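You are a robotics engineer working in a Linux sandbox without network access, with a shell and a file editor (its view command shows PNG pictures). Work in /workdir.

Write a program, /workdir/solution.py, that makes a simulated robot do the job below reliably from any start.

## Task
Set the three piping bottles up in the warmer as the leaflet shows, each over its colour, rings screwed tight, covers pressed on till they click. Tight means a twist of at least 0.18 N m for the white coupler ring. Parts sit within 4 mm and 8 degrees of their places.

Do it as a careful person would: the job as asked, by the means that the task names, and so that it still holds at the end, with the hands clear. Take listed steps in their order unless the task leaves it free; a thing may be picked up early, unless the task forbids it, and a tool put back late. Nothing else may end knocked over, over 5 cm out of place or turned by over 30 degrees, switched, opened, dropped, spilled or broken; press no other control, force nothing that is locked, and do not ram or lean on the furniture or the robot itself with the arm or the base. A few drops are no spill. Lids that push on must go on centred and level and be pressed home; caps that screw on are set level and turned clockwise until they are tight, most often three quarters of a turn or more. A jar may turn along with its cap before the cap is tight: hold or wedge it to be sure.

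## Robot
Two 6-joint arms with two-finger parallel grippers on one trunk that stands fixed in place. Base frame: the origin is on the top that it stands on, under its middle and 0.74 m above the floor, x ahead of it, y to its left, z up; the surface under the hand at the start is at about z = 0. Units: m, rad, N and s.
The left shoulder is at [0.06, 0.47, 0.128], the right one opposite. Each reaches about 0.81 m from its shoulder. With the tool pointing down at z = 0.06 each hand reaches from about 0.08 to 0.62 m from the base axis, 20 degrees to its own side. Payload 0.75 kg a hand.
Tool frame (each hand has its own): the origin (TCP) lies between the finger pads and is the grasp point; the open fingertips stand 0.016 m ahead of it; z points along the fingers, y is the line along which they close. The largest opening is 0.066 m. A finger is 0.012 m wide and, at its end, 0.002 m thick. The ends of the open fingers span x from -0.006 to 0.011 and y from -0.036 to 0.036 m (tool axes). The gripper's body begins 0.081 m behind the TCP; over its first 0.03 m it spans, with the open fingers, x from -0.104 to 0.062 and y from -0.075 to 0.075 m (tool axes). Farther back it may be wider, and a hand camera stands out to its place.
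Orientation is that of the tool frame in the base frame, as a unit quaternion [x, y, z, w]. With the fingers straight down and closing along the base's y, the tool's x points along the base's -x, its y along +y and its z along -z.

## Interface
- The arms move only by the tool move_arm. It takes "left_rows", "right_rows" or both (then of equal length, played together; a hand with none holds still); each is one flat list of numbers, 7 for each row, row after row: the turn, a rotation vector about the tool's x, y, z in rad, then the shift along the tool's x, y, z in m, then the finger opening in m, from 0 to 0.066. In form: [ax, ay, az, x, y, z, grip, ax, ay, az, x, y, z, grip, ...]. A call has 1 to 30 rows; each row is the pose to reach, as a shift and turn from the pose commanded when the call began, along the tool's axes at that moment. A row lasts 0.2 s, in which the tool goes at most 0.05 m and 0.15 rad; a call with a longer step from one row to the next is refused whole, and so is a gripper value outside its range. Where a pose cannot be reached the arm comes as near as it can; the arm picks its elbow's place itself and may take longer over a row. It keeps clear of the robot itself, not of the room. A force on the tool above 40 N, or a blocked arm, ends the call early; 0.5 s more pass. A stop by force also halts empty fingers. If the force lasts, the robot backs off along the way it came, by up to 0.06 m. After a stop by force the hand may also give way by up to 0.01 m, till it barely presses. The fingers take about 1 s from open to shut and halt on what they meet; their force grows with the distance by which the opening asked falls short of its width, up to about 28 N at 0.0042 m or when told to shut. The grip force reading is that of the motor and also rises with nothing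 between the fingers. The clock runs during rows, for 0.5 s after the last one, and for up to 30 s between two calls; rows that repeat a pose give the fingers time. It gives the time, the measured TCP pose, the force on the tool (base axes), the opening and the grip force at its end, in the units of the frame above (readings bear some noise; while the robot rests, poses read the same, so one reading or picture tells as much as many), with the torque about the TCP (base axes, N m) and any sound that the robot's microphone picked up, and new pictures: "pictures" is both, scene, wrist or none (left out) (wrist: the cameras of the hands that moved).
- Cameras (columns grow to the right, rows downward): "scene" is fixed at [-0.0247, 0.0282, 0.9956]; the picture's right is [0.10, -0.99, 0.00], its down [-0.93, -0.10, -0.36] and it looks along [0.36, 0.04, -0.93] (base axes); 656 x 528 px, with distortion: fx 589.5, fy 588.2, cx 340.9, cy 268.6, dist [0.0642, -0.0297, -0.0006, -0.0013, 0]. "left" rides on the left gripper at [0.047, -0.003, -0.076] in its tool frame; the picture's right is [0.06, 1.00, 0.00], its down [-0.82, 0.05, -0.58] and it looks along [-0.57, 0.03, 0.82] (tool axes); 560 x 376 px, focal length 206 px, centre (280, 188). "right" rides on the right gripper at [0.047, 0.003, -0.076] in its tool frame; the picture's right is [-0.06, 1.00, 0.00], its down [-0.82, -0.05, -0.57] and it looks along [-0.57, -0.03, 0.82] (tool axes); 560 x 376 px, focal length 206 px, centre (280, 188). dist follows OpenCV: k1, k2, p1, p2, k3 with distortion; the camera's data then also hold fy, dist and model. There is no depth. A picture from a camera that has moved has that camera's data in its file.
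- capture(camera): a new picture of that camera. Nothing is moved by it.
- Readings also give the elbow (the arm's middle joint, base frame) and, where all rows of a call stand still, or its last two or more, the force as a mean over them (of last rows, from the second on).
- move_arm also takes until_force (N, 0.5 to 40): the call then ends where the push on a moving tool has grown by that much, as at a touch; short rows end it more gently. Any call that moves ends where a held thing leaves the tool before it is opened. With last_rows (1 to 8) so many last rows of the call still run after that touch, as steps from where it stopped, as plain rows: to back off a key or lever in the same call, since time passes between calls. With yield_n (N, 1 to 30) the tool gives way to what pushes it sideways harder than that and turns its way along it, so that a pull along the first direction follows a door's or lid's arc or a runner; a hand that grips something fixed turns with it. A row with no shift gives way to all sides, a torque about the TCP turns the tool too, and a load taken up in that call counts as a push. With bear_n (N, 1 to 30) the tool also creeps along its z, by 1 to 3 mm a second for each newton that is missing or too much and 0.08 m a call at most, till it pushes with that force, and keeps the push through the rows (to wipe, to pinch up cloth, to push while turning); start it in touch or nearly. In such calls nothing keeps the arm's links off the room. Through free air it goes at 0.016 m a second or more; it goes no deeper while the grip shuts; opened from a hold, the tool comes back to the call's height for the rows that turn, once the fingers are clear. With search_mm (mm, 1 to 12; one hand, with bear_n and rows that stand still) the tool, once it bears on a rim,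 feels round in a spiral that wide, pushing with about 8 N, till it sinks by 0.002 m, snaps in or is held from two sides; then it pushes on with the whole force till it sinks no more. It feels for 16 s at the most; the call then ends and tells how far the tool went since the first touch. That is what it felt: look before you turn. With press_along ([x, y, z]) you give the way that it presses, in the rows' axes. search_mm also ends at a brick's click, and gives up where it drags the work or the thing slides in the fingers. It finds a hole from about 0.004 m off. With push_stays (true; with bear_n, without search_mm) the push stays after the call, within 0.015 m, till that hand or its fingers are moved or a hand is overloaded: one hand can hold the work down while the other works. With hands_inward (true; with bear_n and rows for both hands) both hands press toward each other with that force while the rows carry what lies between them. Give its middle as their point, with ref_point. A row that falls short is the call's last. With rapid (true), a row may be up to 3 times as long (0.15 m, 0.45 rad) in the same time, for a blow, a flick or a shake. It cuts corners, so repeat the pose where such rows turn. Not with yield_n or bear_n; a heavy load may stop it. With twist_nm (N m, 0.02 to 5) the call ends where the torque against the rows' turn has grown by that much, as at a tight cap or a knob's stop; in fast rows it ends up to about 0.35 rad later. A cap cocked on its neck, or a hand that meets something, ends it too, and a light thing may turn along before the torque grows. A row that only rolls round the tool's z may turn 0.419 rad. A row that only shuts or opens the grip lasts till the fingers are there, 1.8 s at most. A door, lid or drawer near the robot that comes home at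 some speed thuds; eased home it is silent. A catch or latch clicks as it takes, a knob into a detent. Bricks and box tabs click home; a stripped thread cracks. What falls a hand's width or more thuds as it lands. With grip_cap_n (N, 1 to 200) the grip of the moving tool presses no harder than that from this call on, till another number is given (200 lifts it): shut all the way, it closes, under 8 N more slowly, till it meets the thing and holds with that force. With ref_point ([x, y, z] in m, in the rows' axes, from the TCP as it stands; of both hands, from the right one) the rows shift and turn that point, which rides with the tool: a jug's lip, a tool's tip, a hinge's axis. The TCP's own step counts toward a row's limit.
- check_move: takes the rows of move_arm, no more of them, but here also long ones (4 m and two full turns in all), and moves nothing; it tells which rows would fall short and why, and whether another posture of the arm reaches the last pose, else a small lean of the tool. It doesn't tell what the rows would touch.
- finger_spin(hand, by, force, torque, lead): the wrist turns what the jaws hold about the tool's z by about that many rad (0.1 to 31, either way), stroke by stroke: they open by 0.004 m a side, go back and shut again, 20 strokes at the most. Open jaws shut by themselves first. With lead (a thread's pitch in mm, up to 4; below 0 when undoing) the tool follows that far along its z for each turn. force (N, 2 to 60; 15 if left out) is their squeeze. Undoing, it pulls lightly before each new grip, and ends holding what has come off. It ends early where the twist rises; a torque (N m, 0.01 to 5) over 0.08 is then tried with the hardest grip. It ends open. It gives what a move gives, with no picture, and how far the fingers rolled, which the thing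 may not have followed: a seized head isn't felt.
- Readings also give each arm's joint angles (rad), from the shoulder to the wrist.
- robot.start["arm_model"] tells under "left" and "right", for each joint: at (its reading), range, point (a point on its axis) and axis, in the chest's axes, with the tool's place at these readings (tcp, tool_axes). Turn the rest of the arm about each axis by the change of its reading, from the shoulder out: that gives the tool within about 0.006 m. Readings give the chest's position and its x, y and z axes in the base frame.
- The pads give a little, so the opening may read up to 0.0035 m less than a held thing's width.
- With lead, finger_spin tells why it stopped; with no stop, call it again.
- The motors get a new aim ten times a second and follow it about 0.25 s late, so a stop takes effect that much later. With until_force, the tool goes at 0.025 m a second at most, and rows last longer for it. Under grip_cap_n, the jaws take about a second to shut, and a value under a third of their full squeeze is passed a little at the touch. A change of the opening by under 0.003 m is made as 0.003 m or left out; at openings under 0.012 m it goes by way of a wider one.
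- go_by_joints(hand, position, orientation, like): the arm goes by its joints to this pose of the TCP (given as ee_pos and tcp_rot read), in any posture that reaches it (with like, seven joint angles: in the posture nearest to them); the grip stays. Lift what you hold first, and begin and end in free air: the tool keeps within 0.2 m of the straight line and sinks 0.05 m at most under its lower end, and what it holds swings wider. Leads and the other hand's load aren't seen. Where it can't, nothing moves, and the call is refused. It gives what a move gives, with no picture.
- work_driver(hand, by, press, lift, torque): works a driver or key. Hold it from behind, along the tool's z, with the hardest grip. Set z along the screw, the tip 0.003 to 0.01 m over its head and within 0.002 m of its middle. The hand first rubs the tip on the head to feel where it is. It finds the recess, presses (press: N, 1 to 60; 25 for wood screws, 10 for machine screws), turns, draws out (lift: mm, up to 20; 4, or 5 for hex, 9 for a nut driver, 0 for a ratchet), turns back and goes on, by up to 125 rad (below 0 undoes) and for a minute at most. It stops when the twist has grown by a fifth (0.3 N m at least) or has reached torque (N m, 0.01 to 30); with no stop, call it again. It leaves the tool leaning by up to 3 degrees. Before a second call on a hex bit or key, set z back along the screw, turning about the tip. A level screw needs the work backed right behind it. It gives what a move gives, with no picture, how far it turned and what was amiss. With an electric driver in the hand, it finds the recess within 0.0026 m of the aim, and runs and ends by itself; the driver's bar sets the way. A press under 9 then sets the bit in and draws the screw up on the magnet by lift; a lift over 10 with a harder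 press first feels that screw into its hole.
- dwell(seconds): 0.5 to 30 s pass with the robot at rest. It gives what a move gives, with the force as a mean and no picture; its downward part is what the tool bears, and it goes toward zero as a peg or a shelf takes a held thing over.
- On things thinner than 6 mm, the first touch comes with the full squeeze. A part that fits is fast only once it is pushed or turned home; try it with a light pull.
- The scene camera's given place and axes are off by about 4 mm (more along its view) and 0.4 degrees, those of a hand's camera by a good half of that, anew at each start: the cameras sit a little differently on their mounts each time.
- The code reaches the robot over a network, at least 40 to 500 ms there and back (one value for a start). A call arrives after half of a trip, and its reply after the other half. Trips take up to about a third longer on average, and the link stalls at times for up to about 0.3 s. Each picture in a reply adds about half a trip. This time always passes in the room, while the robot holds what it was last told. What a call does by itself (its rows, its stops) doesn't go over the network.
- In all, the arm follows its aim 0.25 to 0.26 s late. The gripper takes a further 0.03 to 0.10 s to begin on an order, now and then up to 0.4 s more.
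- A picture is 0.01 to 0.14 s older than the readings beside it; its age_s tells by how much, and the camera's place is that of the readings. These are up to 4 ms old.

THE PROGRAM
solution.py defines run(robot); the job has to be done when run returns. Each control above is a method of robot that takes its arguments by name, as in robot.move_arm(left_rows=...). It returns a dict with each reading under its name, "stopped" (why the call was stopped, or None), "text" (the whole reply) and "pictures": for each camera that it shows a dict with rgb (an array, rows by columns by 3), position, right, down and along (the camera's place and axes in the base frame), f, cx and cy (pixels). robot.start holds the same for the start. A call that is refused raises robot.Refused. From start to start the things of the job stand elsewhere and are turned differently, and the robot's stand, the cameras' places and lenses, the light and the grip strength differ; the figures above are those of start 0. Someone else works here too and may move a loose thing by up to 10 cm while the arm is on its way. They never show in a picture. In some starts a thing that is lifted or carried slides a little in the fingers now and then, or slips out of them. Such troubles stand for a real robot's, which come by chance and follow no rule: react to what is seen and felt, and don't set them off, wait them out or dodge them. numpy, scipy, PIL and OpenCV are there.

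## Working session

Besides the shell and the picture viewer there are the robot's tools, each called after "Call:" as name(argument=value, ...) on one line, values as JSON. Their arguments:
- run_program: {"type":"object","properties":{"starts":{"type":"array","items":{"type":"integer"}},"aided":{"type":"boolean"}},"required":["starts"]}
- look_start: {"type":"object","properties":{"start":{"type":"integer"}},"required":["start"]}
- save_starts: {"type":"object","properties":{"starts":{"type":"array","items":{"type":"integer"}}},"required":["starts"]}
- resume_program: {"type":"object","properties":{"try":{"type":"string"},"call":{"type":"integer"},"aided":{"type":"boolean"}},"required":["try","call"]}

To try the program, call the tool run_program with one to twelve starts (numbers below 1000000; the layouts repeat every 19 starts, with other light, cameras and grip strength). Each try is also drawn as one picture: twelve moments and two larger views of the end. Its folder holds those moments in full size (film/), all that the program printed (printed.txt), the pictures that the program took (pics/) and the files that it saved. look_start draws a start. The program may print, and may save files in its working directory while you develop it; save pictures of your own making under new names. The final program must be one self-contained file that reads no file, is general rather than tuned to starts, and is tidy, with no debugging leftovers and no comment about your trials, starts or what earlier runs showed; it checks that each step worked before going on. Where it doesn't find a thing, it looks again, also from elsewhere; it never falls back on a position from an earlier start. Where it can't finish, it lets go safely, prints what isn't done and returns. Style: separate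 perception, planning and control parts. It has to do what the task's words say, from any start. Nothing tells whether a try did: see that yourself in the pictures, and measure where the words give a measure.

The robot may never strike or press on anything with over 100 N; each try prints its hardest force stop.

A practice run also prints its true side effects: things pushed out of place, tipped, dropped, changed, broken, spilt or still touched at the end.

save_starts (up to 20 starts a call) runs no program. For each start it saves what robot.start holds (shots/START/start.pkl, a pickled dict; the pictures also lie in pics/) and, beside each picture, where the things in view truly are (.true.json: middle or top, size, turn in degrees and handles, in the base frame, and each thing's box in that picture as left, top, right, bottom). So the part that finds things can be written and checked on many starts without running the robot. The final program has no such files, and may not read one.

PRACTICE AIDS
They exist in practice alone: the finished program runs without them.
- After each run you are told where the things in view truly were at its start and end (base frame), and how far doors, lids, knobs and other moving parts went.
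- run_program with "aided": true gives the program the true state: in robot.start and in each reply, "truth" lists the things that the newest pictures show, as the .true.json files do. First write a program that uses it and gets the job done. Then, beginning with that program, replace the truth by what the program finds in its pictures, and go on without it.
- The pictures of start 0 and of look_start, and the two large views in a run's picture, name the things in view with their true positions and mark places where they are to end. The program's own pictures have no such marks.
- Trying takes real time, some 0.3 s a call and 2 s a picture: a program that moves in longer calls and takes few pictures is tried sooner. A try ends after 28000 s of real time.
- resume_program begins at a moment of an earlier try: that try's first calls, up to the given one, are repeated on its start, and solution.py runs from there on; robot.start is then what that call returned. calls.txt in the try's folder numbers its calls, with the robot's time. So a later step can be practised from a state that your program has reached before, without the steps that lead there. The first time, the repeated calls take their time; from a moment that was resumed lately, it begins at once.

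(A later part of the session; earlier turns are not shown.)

```bash
cd /workdir && cat src/55_search.py src/58_workplace.py
```

```text
# ----------------------------------------------------------------------------
# Perception: searching the table for things
# ----------------------------------------------------------------------------
COLOURS = ("orange", "green", "purple")
CELL = 0.003
TABLE = np.stack(np.meshgrid(np.arange(-0.09, 0.84, CELL), np.arange(-0.66, 0.66, CELL), [0.0],
                             indexing="ij"), -1)[:, :, 0]
# A material is a band in each of the three tones, counted from the wood's: out, in, in, out.
WHATEVER, PLAIN = (-9, -8, 8, 9), (-0.25, -0.15, 0.09, 0.19)
GREY, WOODEN = (0.10, 0.28, 8, 9), (-0.35, -0.23, 0.13, 0.25)
MATERIALS = {"wood": ((-0.6, -0.4, 8, 9), WOODEN, PLAIN),
             "hole": ((-9, -8, -0.35, -0.12), WOODEN, PLAIN),
             "white": ((0.0, 0.3, 8, 9), GREY, PLAIN),
             "paper": ((-0.25, 0.0, 8, 9), GREY, PLAIN),
             "steel": ((-0.7, -0.35, 8, 9), GREY, PLAIN),
             "black": ((-9, -8, -0.36, -0.12), GREY, PLAIN),
             "orange": (WHATEVER, (-9, -8, -0.5, -0.28), WHATEVER),
             "green": (WHATEVER, WHATEVER, (0.12, 0.24, 8, 9)),
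             "purple": (WHATEVER, WHATEVER, (-9, -8, -0.29, -0.17))}


def made_of(picture, material):
    """How much each pixel looks like a material, from 0 to 1."""
    return np.prod([np.interp(tone, band, (0, 1, 1, 0))
                    for tone, band in zip(picture.against_wood, MATERIALS[material])], axis=0, dtype=np.float32)


def disc(radius):
    return lambda x, y: np.hypot(x, y) - radius


def slab(half_x, half_y, shift=0.0):
    return lambda x, y: np.maximum(np.abs(x) - half_x, np.abs(y - shift) - half_y)


@dataclass(frozen=True)
class Look:
    """How a kind of thing shows from above at some level: a patch of material and a margin without it."""
    shape: object
    material: str
    level: float
    patch: object
    margin: object
    yaws: tuple = (0.0,)
    finest: float = 380.0
    gain: float = 1.0

    def kernel(self, yaw):
        half = int((self.shape.radius + 0.04) / CELL)
        x, y = (np.indices((2 * half + 1,) * 2) - half) * CELL
        x, y = x * np.cos(yaw) + y * np.sin(yaw), y * np.cos(yaw) - x * np.sin(yaw)
        patch = self.patch(x, y) < 0
        margin = (self.margin(x, y) < 0) & (self.patch(x, y) > 0.004)
        return (patch / patch.sum() - margin / margin.sum()).astype(np.float32)


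HALF_TURN = tuple(np.radians(np.arange(-180, 0, 7.5)))
LOOKS = {
    "leaflet": Look(LEAFLET, "paper", 0.0, slab(0.21, 0.009, -0.0875), slab(0.245, 0.018, -0.0965),
                    tuple(np.radians(np.arange(-132, -47, 3))), 200.0),
    "warmer": Look(WARMER, "black", 0.035, slab(0.12, 0.042), slab(0.145, 0.067), HALF_TURN, 200.0),
    "block": Look(BLOCK, "hole", 0.014, lambda x, y: disc(0.008)(np.minimum(np.abs(x), np.abs(np.abs(x) - 0.05)), y),
                  slab(0.075, 0.02), HALF_TURN),
    "bottle": Look(BOTTLE, "", 0.04, disc(0.02), disc(0.055), finest=250.0, gain=1.6),
    "ring": Look(RING, "white", 0.012, disc(0.018), disc(0.034)),
    "cover": Look(COVER, "black", 0.01, disc(0.011), disc(0.028)),
    "tip": Look(TIP, "steel", 0.008, disc(0.011), disc(0.028)),
}


def resting_poses(kind, place, yaw, fallen):
    """The ways in which a thing may rest at a place; if `fallen`, also after a fall."""
    shape, turns = LOOKS[kind].shape, np.radians(np.arange(0, 360, 20))
    standing = [upright(*place, turn) for turn in (turns[::2] / 4 if kind == "bottle" else [yaw])]
    if kind != "cover" and not fallen:
        return standing
    middle = place + Z * (BOTTLE.half[0] if kind == "bottle" else shape.radius)
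    on_side = [lying(middle, turn, shape) for turn in turns]
    return on_side + standing if fallen else on_side


def unobstructed(picture, things):
    """Which pixels show neither the fingers nor a known thing."""
    covered = picture.hidden.copy()
    for thing in things:
        covered |= picture.silhouette(thing.pose(thing.shape.hull), int(0.003 * picture.scale(thing.centre)))
    return covered == 0


def spots(picture, look, material, free, floor, count):
    """The places and yaws at which the free part of a picture best matches a look, with the match."""
    points = TABLE + Z * (floor + look.level)
    pixels = picture.project(points)
    shown = picture.shows(pixels) & (picture.scale(points) > look.finest)
    view = picture.sample(pixels, made_of(picture, material) * free)
    view = np.where(shown, view, 0.25).astype(np.float32)
    matches = np.array([cv2.filter2D(view, -1, look.kernel(yaw)) for yaw in look.yaws])
    best, found = matches.max(0) * look.gain, []
    for _ in range(count):
        i, j = np.unravel_index(best.argmax(), best.shape)
        if best[i, j] < 0.3:
            break
        found.append((TABLE[i, j] + Z * floor, look.yaws[matches[:, i, j].argmax()], min(1.0, best[i, j])))
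        cv2.circle(best, (int(j), int(i)), int((look.shape.radius + 0.012) / CELL), 0, -1)
    return found


def likeness(picture, thing):
    """The share of a thing's silhouette that is of its material."""
    inside = (picture.silhouette(thing.pose(thing.shape.hull)) > 0) & (picture.hidden == 0)
    values = made_of(picture, thing.colour or LOOKS[thing.kind].material)[inside]
    return values.mean() if len(values) > 10 else 0.0


def examine(picture, kind, colour, place, yaw, things, fallen):
    """Fits a thing, in the best of its resting poses, to what a picture shows at a place."""
    spin = 0.001 if kind in ("ring", "tip") and not fallen else 0.15
    options = [Thing(kind, LOOKS[kind].shape, pose, colour) for pose in resting_poses(kind, place, yaw, fallen)]
    others, radius = occluders(picture, options[0], things), max(3.0, 0.008 * picture.scale(place))
    options.sort(key=lambda thing: -best_shift(picture, thing.shape, thing.pose, radius, others)[1])
    fit = max((measure(picture, thing, things, 0.01, spin=spin) for thing in options[:3]), key=lambda f: f.score)
    return Thing(kind, LOOKS[kind].shape, fit.pose, colour), fit.score


@dataclass
class Find:
    thing: Thing
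    quality: float
    picture: Picture


def search(pictures, kind, things, count=1, colour="", fallen=False, floor=0.0, tolerance=0.026):
    """Up to `count` things of a kind, besides those known, that the pictures agree on; best first."""
    look, finds = LOOKS[kind], []
    free = {picture: unobstructed(picture, things) for picture in pictures}
    for picture in pictures:
        for place, yaw, match in spots(picture, look, colour or look.material, free[picture], floor, count + 2):
            if distance_to(place[None] + Z * look.level, things)[0] > 0.004:
                thing, score = examine(picture, kind, colour, place, yaw, things, fallen)
                finds.append(Find(thing, match * score, picture))
    finds = sorted((find for find in finds if find.quality > 0.2),
                   key=lambda find: -find.quality ** 2 * find.picture.scale(find.thing.centre))
    ranked = []
    while finds:
        thing = finds[0].thing
        alike = [length(find.thing.centre - thing.centre) < tolerance for find in finds]
        hits = {find.picture: find.quality for find in list(itertools.compress(finds, alike))[::-1]}
        finds = [find for find, same in zip(finds, alike) if not same]
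        misses = sum(in_plain_view(picture, free[picture], thing) for picture in pictures if picture not in hits)
        support = sum(quality - 0.15 for quality in hits.values()) - 0.12 * misses
        thing.debug = (round(support, 2), len(hits), misses, round(max(hits.values()), 2))  #dev
        if support > 0.15 and max(hits.values()) > 0.33:
            ranked.append((support, thing))
    return [thing for _, thing in sorted(ranked, key=lambda pair: -pair[0])[:count]]


def in_plain_view(picture, free, thing):
    pixels = picture.project(thing.pose(thing.shape.hull))
    if not picture.shows(pixels).all() or picture.scale(thing.centre) < 1.1 * LOOKS[thing.kind].finest:
        return False
    return bool(free[tuple(pixels.round().astype(int).T[::-1])].all())


def bare(picture, thing):
    """Whether a picture shows nothing but wood where a thing should be."""
    hull, scale = thing.pose(thing.shape.hull), picture.scale(thing.centre)
    if scale < LOOKS[thing.kind].finest or not picture.shows(picture.project(hull)).all():
        return False
    other = 1 - made_of(picture, "wood")[picture.silhouette(hull, int(0.005 * scale)) > 0]
    return other.sum() < 0.2 * picture.silhouette(hull).sum()


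def read_labels(pictures, warmer, things):
    """The warmer's pose with its labels on the -y side and their colours along x; None if unclear."""
    label = np.array([(x, -WARMER.half[1], z) for x in np.linspace(-0.018, 0.018, 9) for z in np.linspace(0.02, 0.04, 6)])
    readings = []
    for pose in (warmer.pose, warmer.pose.turned(Z * np.pi)):
        seen = np.zeros((3, len(COLOURS)))
        for picture, slot in itertools.product(pictures, range(3)):
            points = pose(label + X * (slot - 1) * WARMER.pitch)
            pixels = picture.project(points)
            facing = -unit(picture.pose.p - points.mean(0)) @ pose.R[:, 1]
            if facing > 0.15 and picture.shows(pixels).all():
                free = unobstructed(picture, [thing for thing in things if thing.kind == "bottle"])
                shares = np.array([picture.sample(pixels, made_of(picture, colour) * free).mean()
                                   for colour in COLOURS])
                seen[slot] += facing * picture.scale(points[0]) / 500 * shares
        for order in itertools.permutations(range(3)):
            readings.append((np.sqrt(seen[range(3), order]).sum(), pose, [COLOURS[k] for k in order]))
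    readings.sort(key=lambda reading: -reading[0])
    read_labels.debug = [round(r[0], 2) for r in readings[:3]]  #dev
    return readings[0][1:] if readings[0][0] > readings[1][0] + 0.4 else None


# ----------------------------------------------------------------------------
# Perception: what is known of the workplace
# ----------------------------------------------------------------------------
STEPS = ("bottle", "tip", "ring", "cover")
SEATS = {"bottle": 0.014, "tip": 0.0995, "ring": 0.0995, "cover": 0.121}
RING_HOME, THREAD_PITCH = 0.0935, 0.003


class Workplace:
    """Where things are, and what stands in each socket of the warmer, from the bottle up."""

    def __init__(self, arms):
        self.things = [Thing("post", CAMERA_POST, UNMOVED)]
        self.things += [Thing("foot", ARM_FOOT, upright(*arm.shoulder[:2])) for arm in arms.values()]
        self.stacks = [[], [], []]
        self.colours = self.overview = None

    def of(self, *kinds):
        return [thing for thing in self.things if thing.kind in kinds]

    @property
    def warmer(self):
        return self.of("warmer")[0]

    @property
    def seated(self):
        return [part for stack in self.stacks for part in stack]

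    def loose(self, *kinds):
        return [part for part in self.of(*(kinds or STEPS)) if part not in self.seated]

    def without(self, *things):
        return [thing for thing in self.things if thing not in things]

    def seat(self, kind, slot):
        """The pose in which a part rests when it has been set down in its place."""
        if kind == "bottle":
            return self.warmer.pose @ upright((slot - 1) * WARMER.pitch, 0, SEATS[kind])
        return upright(*self.stacks[slot][0].pose.p[:2], SEATS[kind])

    def find(self, pictures, kind, colour="", **options):
        """Searches for the things of a kind that are not accounted for; tells whether all are now."""
        total = 3 if kind in STEPS[1:] else 1
        missing = total - sum(thing.colour == colour for thing in self.of(kind))
        found = search(pictures, kind, self.things, missing, colour, **options) if missing else []
        self.things += found
        trace_found(kind, found, missing)  #dev
        return len(found) == missing

    def find_parts(self, pictures, **options):
        wanted = [("bottle", colour) for colour in COLOURS] + [("ring", ""), ("cover", ""), ("tip", "")]
        return all([self.find(pictures, kind, colour, **options) for kind, colour in wanted])

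    def follow_warmer(self, pictures):
        """Takes note if the warmer has been moved; what stands in it goes along."""
        was = self.warmer.pose
        for found in search(pictures, "warmer", self.of("post", "foot", "leaflet"), tolerance=0.05):
            now = upright(*found.pose.p[:2], 0, was.yaw + wrap(found.pose.yaw - was.yaw, np.pi))
            shift, turn = was.gap_to(now)
            trace("   warmer off by", shift * 1e3, turn)  #dev
            if shift < 0.15 and (shift > 0.012 or turn > 0.07):
                for thing in [self.warmer, *self.seated]:
                    thing.pose = now @ was.inverse @ thing.pose

    def watch(self, pictures, busy):
        """Finds again the loose parts, but for the one `busy`, that have left their places."""
        gone = [part for part in self.loose() if part is not busy and any(
            bare(picture, part) and (picture.side or not bare(self.overview, part)) for picture in pictures)]
        if gone: trace("   GONE", [(part.name, part.centre * 1e3) for part in gone])  #dev
        self.things = self.without(*gone)
        for part in gone:
            self.find(pictures, part.kind, part.colour)
        return bool(gone)

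    def bearings(self, picture, focus, radius, held=(), unsure=None):
        """The shift and level turn of a camera that the warmer and its parts call for, or None."""
        frame, sure = self.warmer.pose, [part for part in self.seated if part is not unsure]
        whole = Assembly([(thing.shape, thing.pose) for thing in [self.warmer, *sure]], frame)
        others = occluders(picture, self.warmer, self.loose("bottle")) + list(held)
        others += [(unsure.shape, unsure.pose)] if unsure else []
        fit = register(picture, whole, frame, focus, radius, [0.004] * 3 + [0.012] * 3, others)
        trace_fit("assembly", fit, frame, focus)  #dev
        if fit.score > 0.45 and fit.count > 25:
            seen = fit.pose(frame.inverse(focus))
            return UNMOVED.turned(-Z * rotation_vector(fit.pose.R @ frame.R.T)[2], seen).shifted(focus - seen)

    def centre_stack(self, picture, slot, held=()):
        """Measures where the top of a stack is, since a bottle has some play in its socket."""
        stack = self.stacks[slot]
        frame, neck = stack[0].pose, stack[0].pose(Z * NECK.height)
        top = Assembly([(NECK, frame)] + [(part.shape, part.pose) for part in stack[1:]], frame)
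        others = [(part.shape, part.pose) for part in self.seated if part not in stack[1:]] + list(held)
        fit = register(picture, top, frame, neck, 0.002, (0.0015, 0.0015, 0.0004, 0.005, 0.005, 0.001), others)
        trace_fit("stack", fit, frame, neck)  #dev
        if fit.score > 0.45 and fit.count > 25:
            for part in stack:
                part.pose = part.pose.shifted((fit.pose(Z * NECK.height) - neck) * (1, 1, 0))

    def in_place(self, picture, part):
        """Whether a part in the warmer shows where it belongs, rather than tilted, raised or not at all."""
        shape = Assembly([(part.shape, UNMOVED)], UNMOVED)
        others = [(thing.shape, thing.pose) for thing in [self.warmer, *self.seated] if thing is not part]
        snug = register(picture, shape, part.pose, part.centre, 0.002, (0.001, 0.001, 0.0006, 0.015, 0.015, 0.02), others)
        free = register(picture, shape, part.pose, part.centre, 0.008, (0.002, 0.002, 0.004, 0.1, 0.1, 0.05), others)
        trace_fit("snug " + part.name, snug, part.pose, part.centre); trace_fit("free " + part.name, free, part.pose, part.centre)  #dev
        shift, turn = part.pose.gap_to(free.pose)
        return snug.score > 0.35 and (free.score < snug.score + 0.1 or (shift < 0.004 and turn < 0.1))

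    def undone(self):
        """What is still to do, in words."""
        names, items = self.colours or ("first", "second", "third"), []
        for name, stack in zip(names, self.stacks):
            items += [f"the {part.kind} at the {name} place is {part.state}" for part in stack if part.state != FAST]
            items += [f"the {kind} at the {name} place is not set" for kind in STEPS[len(stack):]]
        return items
```

```bash
cd /workdir && cat src/60_planning.py src/70_control.py
```

```text
# ----------------------------------------------------------------------------
# Planning: clearance, grasps and routes
# ----------------------------------------------------------------------------
@dataclass(frozen=True)
class Grip:
    """How a kind of part is held: where along its axis, by which point of the pads, how wide it is there."""
    height: float
    pad: tuple
    width: float
    opening: float


GRIPS = {"bottle": Grip(0.058, (0.001, 0, 0.010), 0.040, 0.064),
         "tip": Grip(0.019, (0.002, 0, 0.010), 0.018, 0.040),
         "ring": Grip(0.011, (0.002, 0, 0.010), 0.037, 0.056),
         "cover": Grip(0.015, (0.003, 0, 0.0125), 0.020, 0.040)}
FINGERTIP = np.array([0.003, 0.0, 0.018])
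LEANS = np.radians([0, 12, -12, 24, -24, 35, -35, 45, -45, 55, -55, 65, -65, 78, -78, 90, -90,
                    102, -102, 115, -115, 135, -135])
STAND_OFF = 0.055
OPEN = 0.066
CAMERA_PLACE, CLEAR_SIGHT = np.array([0.047, 0.0, -0.076]), unit([-0.25, 0.0, 0.95])
TIGHT, ROOMY = 0.010, 0.030
SURVEY_PLACES = ((0.26, 0.18, 0.0, -0.4), (0.38, 0.30, 1.0, -0.3), (0.34, 0.26, 1.57, -0.45))
SURVEY_CHANGES = ((0.0, 0.0, 0.0), (-0.04, -0.06, -0.5), (0.02, 0.1, 0.5), (-0.02, 0.04, -1.0))


def hold_for(kind, lean):
    """A part's pose in the tool frame, when the fingers lean that much from its axis."""
    axes = tool_axes(0, lean).T
    return Pose(axes, GRIPS[kind].pad - axes[:, 2] * GRIPS[kind].height)


def spun(kind, pose):
    """The poses that a part's symmetry makes alike and that keep the jaws level."""
    count = 2 if abs(pose.R[2, 2]) < 0.7 else 4 if kind == "bottle" else 24
    return [Pose(pose.R @ rotation(Z * 2 * np.pi * k / count), pose.p) for k in range(count)]


def room(arm, q, gap, things, load=None):
    """The clearance of an arm; `load` gives the points of what it holds, in the tool frame."""
    elbow, wrist, tool = arm.links(q)
    fingers = tool(finger_skin(round(gap, 3)))
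    if load is not None:
        fingers = np.vstack([fingers, tool(load)])
    body = tool(GRIPPER_BODY)
    forearm = np.vstack([np.linspace(wrist, tool(-Z * 0.14), 3), np.linspace(wrist, elbow, 8)[1:5]])
    distances = distance_to(np.vstack([fingers, body, forearm]), things)
    return min(distances[:len(fingers)].min() + 0.006, distances[len(fingers):-len(forearm)].min(),
               distances[-len(forearm):].min() - 0.04, body[:, 2].min() + 0.002)


@dataclass
class Stance:
    """A tool pose to work at, with the arm's angles there and at the stand-off above it."""
    tool: Pose
    q: np.ndarray
    above: np.ndarray
    cost: float


def strain(arm, q):
    """A cost for postures near the end of the reach, of a joint's range, or of a straight wrist."""
    span = length(arm.links(q)[1] - arm.shoulder)
    return (max(0, span - 0.575) / 0.025 + max(0, 0.26 - span) / 0.05 + 0.04 * q[5] ** 2
            + 3 * max(0, abs(q[5]) - 2.5) + 0.15 * q[3] ** 2 + 3 * max(0, 0.55 - q[4]) + 4 * max(0, q[4] - 1.95))


def crowding(clear):
    return 2.5 * max(0, 1 - (clear - TIGHT) / (ROOMY - TIGHT)) ** 2


def best_stance(arm, tools, gap, things, liking=None):
    """The least awkward of some tool poses that the arm reaches with room to spare."""
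    options = []
    for tool in tools:
        q, above = arm.solve(tool), arm.solve(tool.shifted(Z * STAND_OFF))
        if q is not None and above is not None and np.abs(above - q).max() < 0.7:
            cost = strain(arm, above) + 0.8 * np.arccos(np.clip(-tool.R[2, 2], -1, 1)) ** 2
            options.append(Stance(tool, q, above, cost + (liking(q) if liking else 0)))
    best = None
    for option in sorted(options, key=lambda stance: stance.cost):
        if best and best.cost <= option.cost:
            break
        clear = min(room(arm, q, gap, things) for q in (option.q, (option.q + option.above) / 2, option.above))
        option.cost += crowding(clear)
        if clear > TIGHT and (best is None or option.cost < best.cost):
            best = option
    return best


def stance_for(arm, kind, pose, hold, gap, things, liking=None):
    tools = [place @ hold.inverse for place in spun(kind, pose)]
    return best_stance(arm, [tool for tool in tools if tool.R[2, 2] < -0.35], gap, things, liking)


def stances(arms, kind, pose, things):
    """For each arm and lean, the best stance at a part in some pose."""
    options = {(side, lean): stance_for(arm, kind, pose, hold_for(kind, lean), GRIPS[kind].opening, things)
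               for (side, arm), lean in itertools.product(arms.items(), LEANS)}
    return {key: stance for key, stance in options.items() if stance}


@dataclass
class Transfer:
    """One arm's plan to take a part and to set it down: in a slot of the warmer, or else on the table."""
    part: Thing
    side: str
    hold: Pose
    take: Stance
    goal: Pose
    slot: int
    cost: float


def cheapest(takes, gives):
    """The arm and lean that suit two sets of stances best, and the cost."""
    costs = {key: takes[key].cost + gives[key].cost for key in takes if key in gives}
    return min(costs.items(), key=lambda item: item[1], default=(None, 100.0))


def free_places(part, things, count):
    """Places on the table between the arms with much room around them."""
    places = TABLE[::7, ::7].reshape(-1, 3)
    places = places[(np.abs(places[:, 0] - 0.27) < 0.17) & (np.abs(places[:, 1]) < 0.3)]
    clear = np.minimum(*(distance_to(places + Z * z, [t for t in things if t is not part]) for z in (0.007, 0.04)))
    worth = np.minimum(clear, 0.06) - 0.04 * np.linalg.norm(places - (0.26, 0, 0), axis=1)
    chosen = []
    for _ in range(count):
        chosen.append(places[worth.argmax()])
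        worth[np.linalg.norm(places - chosen[-1], axis=1) < 0.09] = -1
    return chosen


def plan_set_down(arm, part, hold, things):
    """A free place on the table and a pose there in which a part can be left as it is held."""
    others, options = [thing for thing in things if thing is not part], []
    for spot in free_places(part, things, 5):
        for pose in resting_poses(part.kind, spot, 0.0, True):
            stance = stance_for(arm, part.kind, pose, hold, GRIPS[part.kind].opening, others)
            usual = (abs(pose.R[2, 2]) < 0.7) == (part.kind == "cover")
            options += [(stance.cost + 3 * (not usual), pose)] if stance else []
    return min(options, key=lambda option: option[0], default=(0, None))[1]


def plan_transfer(arms, workplace, kind, slots, failed=()):
    """The next transfer for one of some slots, unlike those that `failed`.

    A part that lies awkwardly goes to a better place on the table first.
    """
    parts = workplace.loose(kind)
    takes = {part: stances(arms, kind, part.pose, workplace.without(part)) for part in parts}
    for part, plan in itertools.product(parts, failed):
        for stance in takes[part].values():
            shift, turn = stance.tool.gap_to(plan.take.tool)
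            stance.cost += 0.7 * (shift < 0.03 and turn < 0.3)
    gives = {slot: stances(arms, kind, workplace.seat(kind, slot), workplace.without(*workplace.stacks[slot]))
             for slot in slots}
    ways = {(part, slot): cheapest(takes[part], gives[slot]) for part in parts for slot in slots
            if part.colour in ("", workplace.colours[slot])}
    count = min(len(parts), len(slots))
    matchings = [list(zip(some, order)) for some in itertools.combinations(parts, count)
                 for order in itertools.permutations(slots, count)]
    pairs = min((pairs for pairs in matchings if all(pair in ways for pair in pairs)),
                key=lambda pairs: sum(ways[pair][1] for pair in pairs))
    part, slot = min(pairs, key=lambda pair: ways[pair][1])
    (key, cost), goal, place = ways[part, slot], workplace.seat(kind, slot), slot
    detour = 0.9
    if cost > detour + (1.2 if kind == "cover" else 0.4):
        for spot in free_places(part, workplace.things, 3):
            for pose in resting_poses(kind, spot, 0.0, kind == "cover")[::2]:
                there = stances(arms, kind, pose, workplace.without(part))
                first, first_cost = cheapest(takes[part], there)
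                total = first_cost + cheapest(there, gives[slot])[1] + detour
                if total < cost:
                    key, cost, goal, place = first, total, pose, None
    return key and Transfer(part, key[0], hold_for(kind, key[1]), takes[part][key], goal, place, cost)


@dataclass
class Stroke:
    """How a hand turns a ring: its first pose in the ring's frame, and how far it can turn from there."""
    side: str
    grasp: Pose
    span: float
    cost: float


def plan_stroke(arms, ring, things):
    """The longest easy stroke, clockwise, with the fingers as upright as the reach allows."""
    step, best = np.radians(10), None
    for (side, arm), lean in itertools.product(arms.items(), np.radians([0, 8, 16, 24, 32, 42, -12, -24])):
        grasps = [hold_for("ring", lean).inverse.turned(-Z * step * k, np.zeros(3)) for k in range(36)]
        postures = [arm.solve(ring.pose @ grasp, spare=0.008) for grasp in grasps]
        clear = [-1 if q is None else room(arm, q, GRIPS["ring"].opening, things) for q in postures]
        for first in range(36):
            if clear[first] < TIGHT or arm.solve((ring.pose @ grasps[first]).shifted(Z * 0.04)) is None:
                continue
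            worst = 0
            for count in range(1, 17):
                last, here = (first + count - 1) % 36, (first + count) % 36
                if clear[here] < TIGHT or np.abs(postures[here] - postures[last]).max() > 0.45:
                    break
                worst = max(worst, *(0.3 * strain(arm, postures[k]) + crowding(clear[k]) for k in (last, here)))
                cost = 2.0 / (count * step) + 3 * lean ** 2 + worst
                if count > 2 and (best is None or cost < best.cost):
                    best = Stroke(side, grasps[first], count * step, cost)
    return best


def plan_press(arms, cover, things):
    """The arm and stance with which the shut fingertips best press on a cover."""
    options = []
    for (side, arm), lean in itertools.product(arms.items(), np.radians([0, 8, 16, 24, 35, -12, -24])):
        axes = tool_axes(0, lean).T
        stance = stance_for(arm, "cover", cover.pose, Pose(axes, FINGERTIP - axes[:, 2] * COVER.height), 0.0, things)
        options += [(side, stance)] if stance else []
    return min(options, key=lambda option: option[1].cost, default=None)


def raised(arm, q, height, radius=1.0):
    """The posture with the tool at least that high, drawn toward the shoulder as far as needed."""
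    tool = arm.pose(q)
    out = heading(q[0])
    reach = (tool.p - arm.shoulder) @ out
    for pull in np.arange(max(0, reach - radius), 0.4, 0.02):
        lifted = arm.solve(tool.shifted(Z * max(0, height - tool.p[2]) - out * pull), spare=0.01)
        if lifted is not None and np.abs(lifted - q)[3:].max() < 1.2:
            return lifted
    return q - [0, max(0, height - tool.p[2]) / max(reach, 0.25), 0, 0, 0, 0]


def sweep(arm, start, end):
    """About how far the tool, or a corner of it, goes between two postures."""
    poses = [arm.pose(q) for q in np.linspace(start, end, 5)]
    return np.sum([a.gap_to(b) for a, b in zip(poses, poses[1:])], axis=0)


def routes(arm, start, end):
    """Ways between two postures, the plain ones first and then some over a point picked by chance."""
    yield [start, end]
    for height in (0.14, 0.18, 0.22, 0.26, 0.31):
        first, last = raised(arm, start, height), raised(arm, end, height)
        yield [start, first, last, end]
        for radius in (0.33, 0.26, 0.2) if height > 0.2 else ():
            yield [start, first, raised(arm, first, height, radius), raised(arm, last, height, radius), last, end]
    chance = np.random.default_rng(0)
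    for height, spread in itertools.product((0.18, 0.24, 0.3), np.linspace(0.1, 0.4, 30)):
        first, last = raised(arm, start, height), raised(arm, end, height)
        via = first + (last - first) * chance.uniform(0.2, 0.8, 6) + spread * chance.normal(size=6)
        via = arm.solve(arm.pose(via), spare=0.01)
        if via is not None and via[4] > 0.4:
            yield [start, first, via, last, end]


def plan_route(arm, start, end, gap, things, load=None):
    """Postures that lead from one to another: clear of what is known, and over anything bottle high."""
    def lowest(tool):
        return tool(load if load is not None else [FINGERTIP])[:, 2].min()

    def spare_at(q):
        tool = arm.pose(q)
        wanted = min(ROOMY, *(clear - 0.004 + 0.12 * length(tool.p - pose.p) for pose, clear in ends))
        height = min(0.11, *(lowest(pose) - 0.015 + 0.6 * length((tool.p - pose.p)[:2]) for pose, _ in ends))
        return min(room(arm, q, gap, things, load) - wanted, (lowest(tool) - height) / 3)

    ends = [(arm.pose(q), room(arm, q, gap, things, load)) for q in (start, end)]
    best, best_spare = None, -0.015
    for route in routes(arm, start, end):
        spare = np.inf
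        for q in itertools.chain.from_iterable(
                np.linspace(a, b, 2 + int(sweep(arm, a, b) @ (50, 5)))[1:] for a, b in zip(route, route[1:])):
            spare = min(spare, spare_at(q))
            if spare <= best_spare:
                break
        else:
            best, best_spare = route[1:], spare
        if best_spare > -0.002:
            break
    return best


def parked(arm):
    """A posture to the arm's own side, out of the scene camera's view of the work."""
    swing = 1.2 * np.sign(arm.shoulder[1])
    return arm.solve(Pose(tool_axes(swing), arm.shoulder * (1, 1, 0) + heading(swing) * 0.28 + Z * 0.28))


def survey_postures(arm, number):
    """Postures, high over everything, from which the hand's camera sees its half of the table.

    Each `number` gives other ones.
    """
    side, (ahead, aside, turn) = np.sign(arm.shoulder[1]), SURVEY_CHANGES[number % len(SURVEY_CHANGES)]
    postures = [arm.solve(Pose(tool_axes(-(inward + turn) * side, pitch),
                               np.array([x + ahead, (y + aside) * side, 0.29])))
                for x, y, inward, pitch in SURVEY_PLACES]
    return [q for q in postures if q is not None]


def views_of(arm, point, distances, things, lowest):
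    """Postures from which the hand's camera has a point in the part of its picture that is clear."""
    views = []
    for yaw, pitch, roll, distance in itertools.product(
            np.radians(np.arange(0, 360, 30)), (-0.35, 0.0, 0.4, 0.8), (-0.3, 0.0, 0.3), distances):
        axes = tool_axes(yaw, pitch, roll)
        place = point - axes @ (CAMERA_PLACE + CLEAR_SIGHT * distance)
        q = arm.solve(Pose(axes, place), spare=0.01) if place[2] > lowest else None
        if (q is not None and abs(q[3]) < 1.6 and q[4] > 0.3 and abs(q[5]) < 2.7
                and room(arm, q, OPEN, things) > 0.04):
            views.append((q, distance))
    return views


def tour(start, postures):
    """The postures in an order that keeps the ways between them short."""
    left, order = list(postures), []
    while left:
        left.sort(key=lambda q: -np.abs(q - start).max())
        start = left.pop()
        order.append(start)
    return order


def calibration_views(calibration, side, things, count):
    """The views of the warmer that tell most about an arm's offsets."""
    options = []
    for q, distance in views_of(calibration.arms[side], calibration.warmer(WARMER.centre),
                                (0.2, 0.27, 0.36, 0.46), things, 0.15):
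        noise = np.array([0.0005] * 3 + [0.003] * 3) * (distance / 0.2) ** 1.5
        jacobian = calibration.jacobian(side, q) / noise[:, None]
        options.append((q, jacobian.T @ jacobian))
    information, chosen = calibration.information, []
    for _ in range(min(count, len(options))):
        best = int(np.argmax([np.linalg.slogdet(information + gain)[1] for _, gain in options]))
        q, gain = options.pop(best)
        information = information + gain
        chosen.append(q)
    return chosen


# ----------------------------------------------------------------------------
# Control: one hand
# ----------------------------------------------------------------------------
class Setback(Exception):
    """A step did not work out; it may be tried again."""


class Hand:
    """Moves an arm along paths of joint angles, making up for its offsets and its friction."""

    def __init__(self, robot, side, calibration):
        self.robot, self.side, self.calibration = robot, side, calibration
        self.arm = calibration.arms[side]
        self.opening, self.sounds = OPEN, []
        self.bias = UNMOVED
        self.part = self.hold = None
        self.read(robot.start)
        self.command = self.reading

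    def read(self, reply):
        self.reply = reply
        self.reading = self.arm.angles(reply[self.side + "_joint angles"])
        self.gap = reply[self.side + "_finger_gap"]
        self.force = np.array(reply[self.side + "_contact_force"], float)
        self.torque = np.array(reply[self.side + "_ft_torque"], float)
        self.shot = reply["pictures"].get(self.side)
        if reply.get("heard"):
            self.sounds.append(str(reply["heard"]))

    @property
    def q(self):
        return self.reading + self.calibration.offsets(self.side)

    @property
    def pose(self):
        """The tool's pose, with the correction that the camera gave at this place."""
        return self.bias @ self.arm.pose(self.q)

    @property
    def load(self):
        """The shape and pose of what is held, as a list of one or none."""
        return [(self.part.shape, self.pose @ self.hold)] if self.part else []

    @property
    def clicked(self):
        return any("snap" in sound or "click" in sound for sound in self.sounds)

    def picture(self):
        """What the hand's camera shows now, with the fingers masked."""
        if self.shot is None:
            self.shot = self.robot.capture(camera=self.side)["pictures"][self.side]
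            record(shot=pack({self.side: self.shot}))  #dev
        picture = Picture(self.shot, self.side, self.reading, self.gap)
        picture.pose = self.pose @ self.calibration.mount(self.side)
        for hull in Fingers(self.gap).hulls():
            picture.hidden |= picture.silhouette(self.pose(hull), grow=3)
        return picture

    def friction_lag(self, q):
        """How far each joint trails its command; the shoulder's friction grows with its load."""
        elbow, wrist, tool = self.arm.links(q)
        lever = np.array([elbow, wrist, tool(-Z * 0.11)]) - self.arm.shoulder
        load = abs(lever @ heading(q[0]) @ (1.0, 0.5, 1.0))
        return np.array([0.0016, 0.0038 + 0.0107 * load, 0.0072, 0.0022, 0.0032, 0.0024])

    def send(self, commands, look=None, **options):
        """Plays joint commands as rows, in as many calls as they need."""
        longest, steps = 2.7 if options.get("rapid") else 0.9, []
        for start, end in zip([self.command, *commands], commands):
            shift, turn = self.arm.pose(start).gap_to(self.arm.pose(end))
            steps += list(np.linspace(start, end, 2 + int(max(shift / 0.05, turn / 0.15) / longest))[1:])
        for first in range(0, len(steps), 30):
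            chunk = steps[first:first + 30]
            origin = self.arm.pose(self.command).inverse
            rows = []
            for command in chunk:
                row = origin @ self.arm.pose(command)
                rows += [float(value) for value in (*rotation_vector(row.R), *row.p, self.opening)]
            if look and first + 30 >= len(steps):
                options["pictures"] = look
            self.previous = self.command, self.reading, chunk  #dev
            self.read(self.robot.move_arm(**{self.side + "_rows": rows}, **options))
            self.command = self.reading if self.reply["stopped"] else chunk[-1]
            trace_call(self, options)  #dev
            if self.reply["stopped"]:
                break

    def follow(self, path, touching=False, **options):
        """Goes along true joint angles. If `touching`, a push that builds up stays on record."""
        most = self.friction_lag(self.q)
        way, before, commands = np.clip((self.command - self.reading) / most, -1, 1), self.q, []
        for q in path:
            way = np.where(np.abs(q - before) > 0.0008, np.sign(q - before), way)
            commands.append(q - self.calibration.offsets(self.side) + way * self.friction_lag(q))
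            before = q
        self.send(commands, **options)
        if not touching and not self.reply["stopped"]:
            trust = 1.0 if options.get("rapid") else 0.6
            self.command = self.command + trust * (self.reading + way * self.friction_lag(self.q) - self.command)

    def travel(self, route, pace=1.0, look=None):
        """Goes through some postures, easing from each to the next."""
        path, start, self.bias = [], self.q, UNMOVED
        for end in route:
            shift, turn = sweep(self.arm, start, end)
            if shift > 0.003 or turn > 0.02:
                count = int(np.ceil(max(shift / 0.055, turn / 0.24) / pace)) + 1
                shares = np.arange(1, count + 1) / count
                path += [start + (end - start) * share for share in shares ** 2 * (3 - 2 * shares)]
                start = end
        self.follow(path + [route[-1]], rapid=True, look=look)
        self.check()

    def check(self):
        if self.reply["stopped"]:
            raise Setback(f"the {self.side} arm was stopped: {self.reply['stopped']}")

    def through(self, poses):
        """The joint path through some tool poses."""
        path = [self.arm.solve(self.bias.inverse @ pose, spare=0.001) for pose in poses]
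        if any(q is None for q in path) or np.abs(np.diff([self.q, *path], axis=0)).max() > 0.8:
            raise Setback(f"the {self.side} arm cannot reach there")
        return path

    def glide(self, pose, step=0.015, **options):
        """Goes straight to a pose, by `step` a row."""
        start = self.pose
        shift, turn = start.gap_to(pose)
        count = max(1, int(np.ceil(max(shift / step, turn / 0.08))))
        path = self.through([start.toward(pose, (k + 1) / count) for k in range(count)])
        self.follow(path + path[-1:], **options)
        self.check()

    def descend(self, pose, step=0.006, **options):
        """Comes over a pose at once and then straight down to it, by `step` a row."""
        height = (self.pose.p - pose.p)[2]
        heights = np.linspace(height, 0, 3 + int(abs(height) / step))[1:]
        self.follow(self.through([pose.shifted(Z * rest) for rest in (*heights, 0)]), **options)
        self.check()

    def rise(self, height, look=None):
        """Lifts the tool straight up, or as far up as it can go."""
        for share in (1.0, 0.75, 0.5, 0.25):
            target = self.pose.shifted(Z * height * share)
            if self.arm.solve(self.bias.inverse @ target, spare=0.002) is not None:
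                return self.glide(target, look=look)

    def grip(self, opening, force=200, look=None):
        self.opening = opening
        self.send([self.command], look=look, grip_cap_n=force)
```

```bash
cd /workdir && cat src/80_skills.py
```

```text
# ----------------------------------------------------------------------------
# Control: taking, setting down, screwing and pressing
# ----------------------------------------------------------------------------
# The heights over its seat at which a part is lined up while it is clear, those by which it then
# goes in, and how far over one of these it may seem to stop without having met a rim.
APPROACHES = {"bottle": ((0.047, 0.038), (0.024, -0.0015), 0.005),
              "tip": ((0.032, 0.019, 0.011), (-0.0015,), 0.003),
              "ring": ((0.045, 0.024, 0.013), (-0.0015,), 0.0035),
              "cover": ((0.036, 0.026), (0.011, -0.002), 0.0055)}
TIGHT_TWIST, SCREW_GRIP, PRESS_LIMIT = 0.32, 22, 32.0


def levelled(pose, about):
    """A pose with its axis made plumb, or else with its axis and its y made level."""
    axis = pose.R[:, 2]
    if abs(axis[2]) > 0.7:
        return pose.turned(rotation_vector(turn_between(axis, Z * np.sign(axis[2]))), about)
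    axis = unit(axis * (1, 1, 0))
    across = np.cross(Z, axis) * np.sign(np.cross(Z, axis) @ pose.R[:, 1] or 1)
    return pose.turned(rotation_vector(np.c_[np.cross(across, axis), across, axis] @ pose.R.T), about)


def nearest_spin(kind, goal, pose):
    """Among the poses that a part's symmetry makes alike to `goal`, the one nearest to `pose`."""
    if kind == "bottle" or abs(goal.R[2, 2]) < 0.7:
        return min(spun(kind, goal), key=lambda option: option.gap_to(pose)[1])
    return Pose(turn_between(pose.R[:, 2], goal.R[:, 2]) @ pose.R, goal.p)


class Skills:
    """What the hands can do, each step guided and checked by their cameras."""

    def __init__(self, robot):
        self.robot = robot
        self.calibration = Calibration(robot.start)
        self.arms = self.calibration.arms
        self.hands = {side: Hand(robot, side, self.calibration) for side in SIDES}
        self.workplace = Workplace(self.arms)

    def drive(self, hand, q, look=None):
        load = hand.hold(hand.part.shape.hull) if hand.part else None
        gap = hand.gap if hand.part else max(hand.gap, hand.opening)
        route = plan_route(hand.arm, hand.q, q, gap, self.workplace.without(hand.part), load)
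        if route is None:
            raise Setback(f"the {hand.side} arm has no free way")
        hand.travel(route, pace=0.8 if hand.part else 1.0, look=look)

    def park(self, hand):
        if np.abs(hand.q - parked(hand.arm)).max() > 0.1:
            self.drive(hand, parked(hand.arm))

    def go(self, hand, q, look=None):
        """Brings a hand to a posture, with the other arm out of its way."""
        self.park(next(other for other in self.hands.values() if other is not hand))
        self.drive(hand, q, look)

    def scene_picture(self, reply=None):
        reply = reply or self.robot.capture(camera="scene")
        trace_scene(reply)  #dev
        return self.calibration.place(Picture(reply["pictures"]["scene"]))

    def approach(self, hand, q, busy=None):
        """Goes to a posture over some work, and takes note of what was moved meanwhile."""
        self.go(hand, q, look="both")
        self.workplace.watch([self.scene_picture(hand.reply), hand.picture()], busy)

    def take_bearings(self, hand, slot, radius=0.004, unsure=None):
        """Corrects the hand's pose, and the place of a stack, by what the hand's camera shows."""
        stack = self.workplace.stacks[slot]
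        focus = stack[0].pose(Z * BOTTLE.height) if stack else self.workplace.seat("bottle", slot)(Z * 0.03)
        change = (self.workplace.bearings(hand.picture(), focus, radius, hand.load, unsure)
                  or self.workplace.bearings(hand.picture(), focus, 0.025, hand.load, unsure))
        if change is None:
            raise Setback("the warmer is not to be seen where it was")
        hand.bias = change @ hand.bias
        if stack and not unsure:
            self.workplace.centre_stack(hand.picture(), slot, hand.load)

    def recognise(self, hand, part):
        """Finds a part again from over it; which way round a cover lies is settled here."""
        picture, others = hand.picture(), self.workplace.without(part)
        fallen = (abs(part.pose.R[2, 2]) < 0.7) != (part.kind == "cover")
        place = part.centre * (1, 1, 0)
        thing, score = examine(picture, part.kind, part.colour, place, part.pose.yaw, others, fallen)
        if score < (0.5 if likeness(picture, thing) > 0.4 else 0.7):
            trace("   searching; score was", round(score, 2))  #dev
            found = search([picture], part.kind, others, 2, part.colour, fallen)
            thing = min(found, key=lambda thing: length(thing.centre - part.centre), default=None)
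        if thing is None or length(thing.centre - part.centre) > 0.13:
            self.workplace.things.remove(part)
            self.workplace.find([self.scene_picture(hand.reply)], part.kind, part.colour)
            trace("   NOT RECOGNISED")  #dev
            return False
        trace_fit("recognised " + part.name, Fit(thing.pose, score, 0), part.pose, part.centre)  #dev
        part.pose = thing.pose
        if part.kind == "cover":
            twins = [thing.pose, thing.pose.turned(thing.pose.R[:, 0] * np.pi, thing.centre)]
            fits = [register(picture, COVER, pose, thing.centre, 0.001, (0.001, 0.001, 0.001, 0.01, 0.01, 0.1))
                    for pose in twins]
            trace("   ends", [round(f.score, 2) for f in fits])  #dev
            part.pose = max(fits, key=lambda fit: fit.score).pose
        return True

    def close_in(self, hand, part, grasp):
        """Brings the open fingers around a part, measuring its place on the way."""
        track = Track(part.centre)
        spin = 0.001 if part.kind != "bottle" and abs(part.pose.R[2, 2]) > 0.7 else 0.08
        for attempt, height in enumerate((0.024, 0.0, 0.0, 0.0, 0.0, 0.0)):
            picture = hand.picture()
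            fit = register(picture, part.shape, part.pose, part.centre, 0.003, [0.003] * 3 + [0.008, 0.008, spin],
                           occluders(picture, part, self.workplace.things))
            trace_fit(part.name, fit, part.pose, part.centre)  #dev
            seen = Thing(part.kind, part.shape, fit.pose, part.colour)
            if fit.score < (0.3 if likeness(picture, seen) > 0.25 else 0.6):
                raise Setback(f"the {part.name} was lost from sight")
            track.add(picture.pose.p, seen.centre)
            part.pose = levelled(fit.pose, seen.centre).shifted(track.middle - seen.centre)
            miss = hand.pose.inverse((part.pose @ grasp).p)
            trace("   miss", miss * 1e3)  #dev
            if (np.abs(miss) < np.array([0.0008, 0.0015, 0.0008]) + 0.0005 * attempt).all():
                return
            hand.descend((part.pose @ grasp).shifted(Z * height), step=0.012, look="wrist")
        raise Setback(f"the fingers did not get around the {part.name}")

    def take(self, plan):
        """Takes a part and lifts it; False if it lies otherwise than the plan took it to."""
        hand, part, grip = self.hands[plan.side], plan.part, GRIPS[plan.part.kind]
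        hand.opening = grip.opening
        self.approach(hand, plan.take.above, part)
        if not self.recognise(hand, part):
            return False
        part.pose = nearest_spin(part.kind, levelled(part.pose, part.centre), plan.take.tool @ plan.hold)
        tool = part.pose @ plan.hold.inverse
        (shift, turn), q = plan.take.tool.gap_to(tool), hand.arm.solve(tool)
        if shift > 0.02 or turn > 0.25 or q is None:
            return False
        if room(hand.arm, q, grip.opening, self.workplace.without(part)) < TIGHT - 0.004:
            return False
        self.close_in(hand, part, plan.hold.inverse)
        self.pick_up(hand, part, hand.pose.inverse @ part.pose)
        self.check_hold(hand, part.shape)
        trace("   hold vs plan", (hand.hold(Z * grip.height) - grip.pad) * 1e3, np.degrees(rotation_vector(hand.hold.R @ plan.hold.R.T)))  #dev
        return True

    def pick_up(self, hand, part, hold):
        """Shuts the fingers on a part and lifts it."""
        grip = GRIPS[part.kind]
        hand.grip(0.0)
        if abs(hand.gap - grip.width) > 0.007:
            self.workplace.things.remove(part)
            raise Setback(f"the fingers did not take the {part.name}")
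        hand.part, hand.hold = part, hold.shifted(-Y * hold(Z * grip.height)[1])
        hand.rise(STAND_OFF, look="wrist")

    def check_hold(self, hand, shape=None):
        """Measures how the part sits between the fingers, where it may have slid."""
        part, grip = hand.part, GRIPS[hand.part.kind]
        if hand.gap < grip.width - 0.007:
            raise Setback(f"the {part.name} has slipped out")
        picture, plain = hand.picture(), Assembly([(part.shape, UNMOVED)], UNMOVED)
        slack = (0.002, 0.04) if shape else (0.0006, 0.015)
        near = measure_held(picture, shape or plain, hand.pose, hand.hold, grip.pad, *slack)
        far = measure_held(picture, shape or plain, hand.pose, hand.hold, grip.pad, 0.003, 0.2, (-0.2, 0.0, 0.2))
        trace_fit("held near", near, hand.pose @ hand.hold, hand.pose(grip.pad))  #dev
        if far.score > near.score + 0.04: trace_fit("held far", far, hand.pose @ hand.hold, hand.pose(grip.pad))  #dev
        fit = far if far.score > near.score + 0.08 else near
        if fit.score > 0.35:
            hand.hold = hand.pose.inverse @ fit.pose

    def carry(self, hand, goal, beneath=()):
        """Brings the held part over a goal."""
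        part, things = hand.part, self.workplace.without(hand.part, *beneath)
        stance = stance_for(hand.arm, part.kind, goal, hand.hold, GRIPS[part.kind].opening, things)
        if stance is None:
            raise Setback(f"the {part.name} cannot be set down as it is held")
        self.approach(hand, stance.above, part)

    def lower(self, hand, slot, height, **options):
        """Brings the held part to a height over its seat; tells how far it is from there, and how turned."""
        def goal():
            seat = self.workplace.seat(hand.part.kind, slot)
            return nearest_spin(hand.part.kind, seat, hand.pose @ hand.hold).shifted(Z * height)

        hand.descend(goal() @ hand.hold.inverse, look="wrist", **options)
        self.take_bearings(hand, slot)
        self.check_hold(hand)
        held = hand.pose @ hand.hold
        trace("   at", height, (held.p - goal().p) * 1e3, np.degrees(rotation_vector(held.R @ goal().R.T)))  #dev
        return held.p - goal().p, held.gap_to(goal())[1]

    def insert(self, hand, slot):
        """Lowers the held part onto its seat; where it meets a rim it is lifted and lined up anew."""
        clear, inside, leeway = APPROACHES[hand.part.kind]
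        self.take_bearings(hand, slot, 0.012)
        self.check_hold(hand)
        for height in clear[:-2]:
            self.lower(hand, slot, height)
        for _ in range(5):
            self.lower(hand, slot, clear[-2])
            for _ in range(3):
                miss, turn = self.lower(hand, slot, clear[-1])
                if length(miss[:2]) < 0.002 and turn < 0.025:
                    break
            for height in inside:
                miss, turn = self.lower(hand, slot, height, step=0.004, touching=True)
                if miss[2] + min(height, 0) > leeway or turn > 0.11:
                    break
            else:
                return
            trace("   MET A RIM")  #dev
            hand.rise(0.012)
        raise Setback(f"the {hand.part.name} does not go into its place")

    def release(self, hand):
        opening, hand.part = GRIPS[hand.part.kind].opening - 0.004, None
        hand.grip(opening)
        hand.rise(STAND_OFF, look="wrist")

    def inspect(self, hand, slot):
        """Whether the uppermost part of a stack sits as it should."""
        part = self.workplace.stacks[slot][-1]
        self.take_bearings(hand, slot, unsure=part)
        good = self.workplace.in_place(hand.picture(), part)
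        if not good: trace("   NOT IN PLACE")  #dev
        return good

    def put_in(self, hand, slot):
        part, stack = hand.part, self.workplace.stacks[slot]
        self.carry(hand, self.workplace.seat(part.kind, slot), stack)
        hand.sounds.clear()
        self.insert(hand, slot)
        part.pose = nearest_spin(part.kind, self.workplace.seat(part.kind, slot), hand.pose @ hand.hold)
        part.state = FAST if part.kind == "cover" and hand.clicked else DOUBTFUL
        stack.append(part)
        self.release(hand)
        if part.state == DOUBTFUL and self.inspect(hand, slot):
            part.state = SET if part.kind in ("ring", "cover") else FAST

    def set_again(self, slot):
        """Looks at a part in doubt once more, and takes it off and sets it anew if it does not sit."""
        stack = self.workplace.stacks[slot]
        part, grip = stack[-1], GRIPS[stack[-1].kind]
        options = stances(self.arms, part.kind, part.pose, self.workplace.without(*stack))
        if not options:
            raise Setback(f"no hand can reach the {part.name}")
        (side, _), stance = min(options.items(), key=lambda option: option[1].cost)
        hand = self.hands[side]
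        hand.opening = grip.opening
        self.approach(hand, stance.above)
        self.take_bearings(hand, slot, 0.012, unsure=part)
        hand.descend(stance.tool.shifted(Z * 0.03), look="wrist")
        if self.inspect(hand, slot):
            part.state = SET if part.kind in ("ring", "cover") else FAST
            return hand.rise(0.03)
        hand.descend(stance.tool)
        hold = hand.pose.inverse @ stack.pop().pose
        part.state = LOOSE
        self.pick_up(hand, part, hold)
        self.put_in(hand, slot)

    def put_on_table(self, hand, goal):
        part = hand.part
        self.carry(hand, goal)
        self.check_hold(hand, part.shape)
        goal = nearest_spin(part.kind, goal, hand.pose @ hand.hold)
        hand.glide((goal @ hand.hold.inverse).shifted(Z * 0.01))
        hand.glide((goal @ hand.hold.inverse).shifted(-Z * 0.002), step=0.003, touching=True)
        part.pose = goal
        self.release(hand)

    def turn_about(self, hand, start, axis, angles, lead=True, **options):
        """Takes the hand from a pose clockwise about an upright axis, sinking with the thread."""
        poses = [start.turned(-Z * angle, axis).shifted(-Z * THREAD_PITCH * lead * angle / (2 * np.pi))
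                 for angle in angles]
        hand.follow(hand.through(poses), **options)

    def holds_tight(self, hand, ring):
        """Turns on in small steps and tells whether the twist builds up."""
        start = hand.pose
        for angle in np.arange(0.04, 0.4, 0.04):
            self.turn_about(hand, start, ring.pose.p, [angle, angle], touching=True)
            hand.check()
            if hand.torque[2] > TIGHT_TWIST:
                return True
        return False

    def screw(self, slot):
        """Turns a ring, stroke by stroke, till it is tight."""
        ring = self.workplace.stacks[slot][-1]
        stroke = plan_stroke(self.arms, ring, self.workplace.without(*self.workplace.stacks[slot]))
        if stroke is None:
            raise Setback("no hand can turn the ring")
        hand, opening = self.hands[stroke.side], GRIPS["ring"].opening
        hand.opening = opening
        above = next(q for q in (hand.arm.solve((ring.pose @ stroke.grasp).shifted(Z * height))
                                 for height in (STAND_OFF, 0.04)) if q is not None)
        self.approach(hand, above)
        self.take_bearings(hand, slot, 0.012)
        hand.glide((ring.pose @ stroke.grasp).shifted(Z * 0.02), look="wrist")
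        for _ in range(int(20 / stroke.span) + 2):
            for _ in range(3):
                self.take_bearings(hand, slot)
                miss = (ring.pose @ stroke.grasp).p - hand.pose.p
                trace("   miss", miss * 1e3)  #dev
                if length(miss) < 0.0025:
                    break
                hand.glide(ring.pose @ stroke.grasp, look="wrist")
            hand.grip(0.0, SCREW_GRIP)
            if abs(hand.gap - GRIPS["ring"].width) > 0.004:
                raise Setback("the fingers did not take the ring")
            start = hand.pose
            self.turn_about(hand, start.shifted(-Z * 0.001), ring.pose.p,
                            np.linspace(0, stroke.span, int(stroke.span / 0.1) + 1)[1:], touching=True, twist_nm=0.25)
            resisted = hand.reply["stopped"] or hand.torque[2] > 0.25
            tight = bool(resisted) and self.holds_tight(hand, ring)
            turned = -rotation_vector(hand.pose.R @ start.R.T)[2] % (2 * np.pi)
            turned = turned if turned < 4 else 0.0
            height = RING_HOME if tight else max(RING_HOME, ring.pose.p[2] - THREAD_PITCH * turned / (2 * np.pi))
            ring.pose = ring.pose.shifted(Z * (height - ring.pose.p[2]))
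            hand.grip(opening)
            if tight:
                ring.state = FAST
                break
            self.turn_about(hand, ring.pose @ stroke.grasp, ring.pose.p,
                            [*np.linspace(turned, 0, int(turned / 0.2) + 2)[1:], 0], lead=False, look="wrist", rapid=True)
            hand.check()
        hand.rise(STAND_OFF, look="wrist")
        self.inspect(hand, slot)

    def press(self, slot):
        """Presses a cover with the shut fingertips till it clicks."""
        cover = self.workplace.stacks[slot][-1]
        plan = plan_press(self.arms, cover, self.workplace.without(*self.workplace.stacks[slot]))
        if plan is None:
            raise Setback("no hand can press the cover")
        hand, stance = self.hands[plan[0]], plan[1]
        offset = stance.tool.p - cover.pose.p
        hand.opening = 0.0
        self.approach(hand, stance.above)
        for height, radius in ((0.02, 0.012), (0.006, 0.004), (0.006, 0.004)):
            self.take_bearings(hand, slot, radius)
            hand.glide(Pose(stance.tool.R, cover.pose.p + offset + Z * height), look="wrist")
        hand.sounds.clear()
        idle = hand.force[2]
        for depth in np.arange(0.002, 0.03, 0.002):
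            hand.follow(hand.through([Pose(stance.tool.R, cover.pose.p + offset - Z * depth)] * 2), touching=True)
            if hand.sounds or hand.reply["stopped"] or hand.force[2] - idle > PRESS_LIMIT:
                break
        if hand.clicked:
            cover.state = FAST
        hand.rise(STAND_OFF, look="wrist")
        if not self.inspect(hand, slot) and cover.state != FAST:
            cover.state = DOUBTFUL
```

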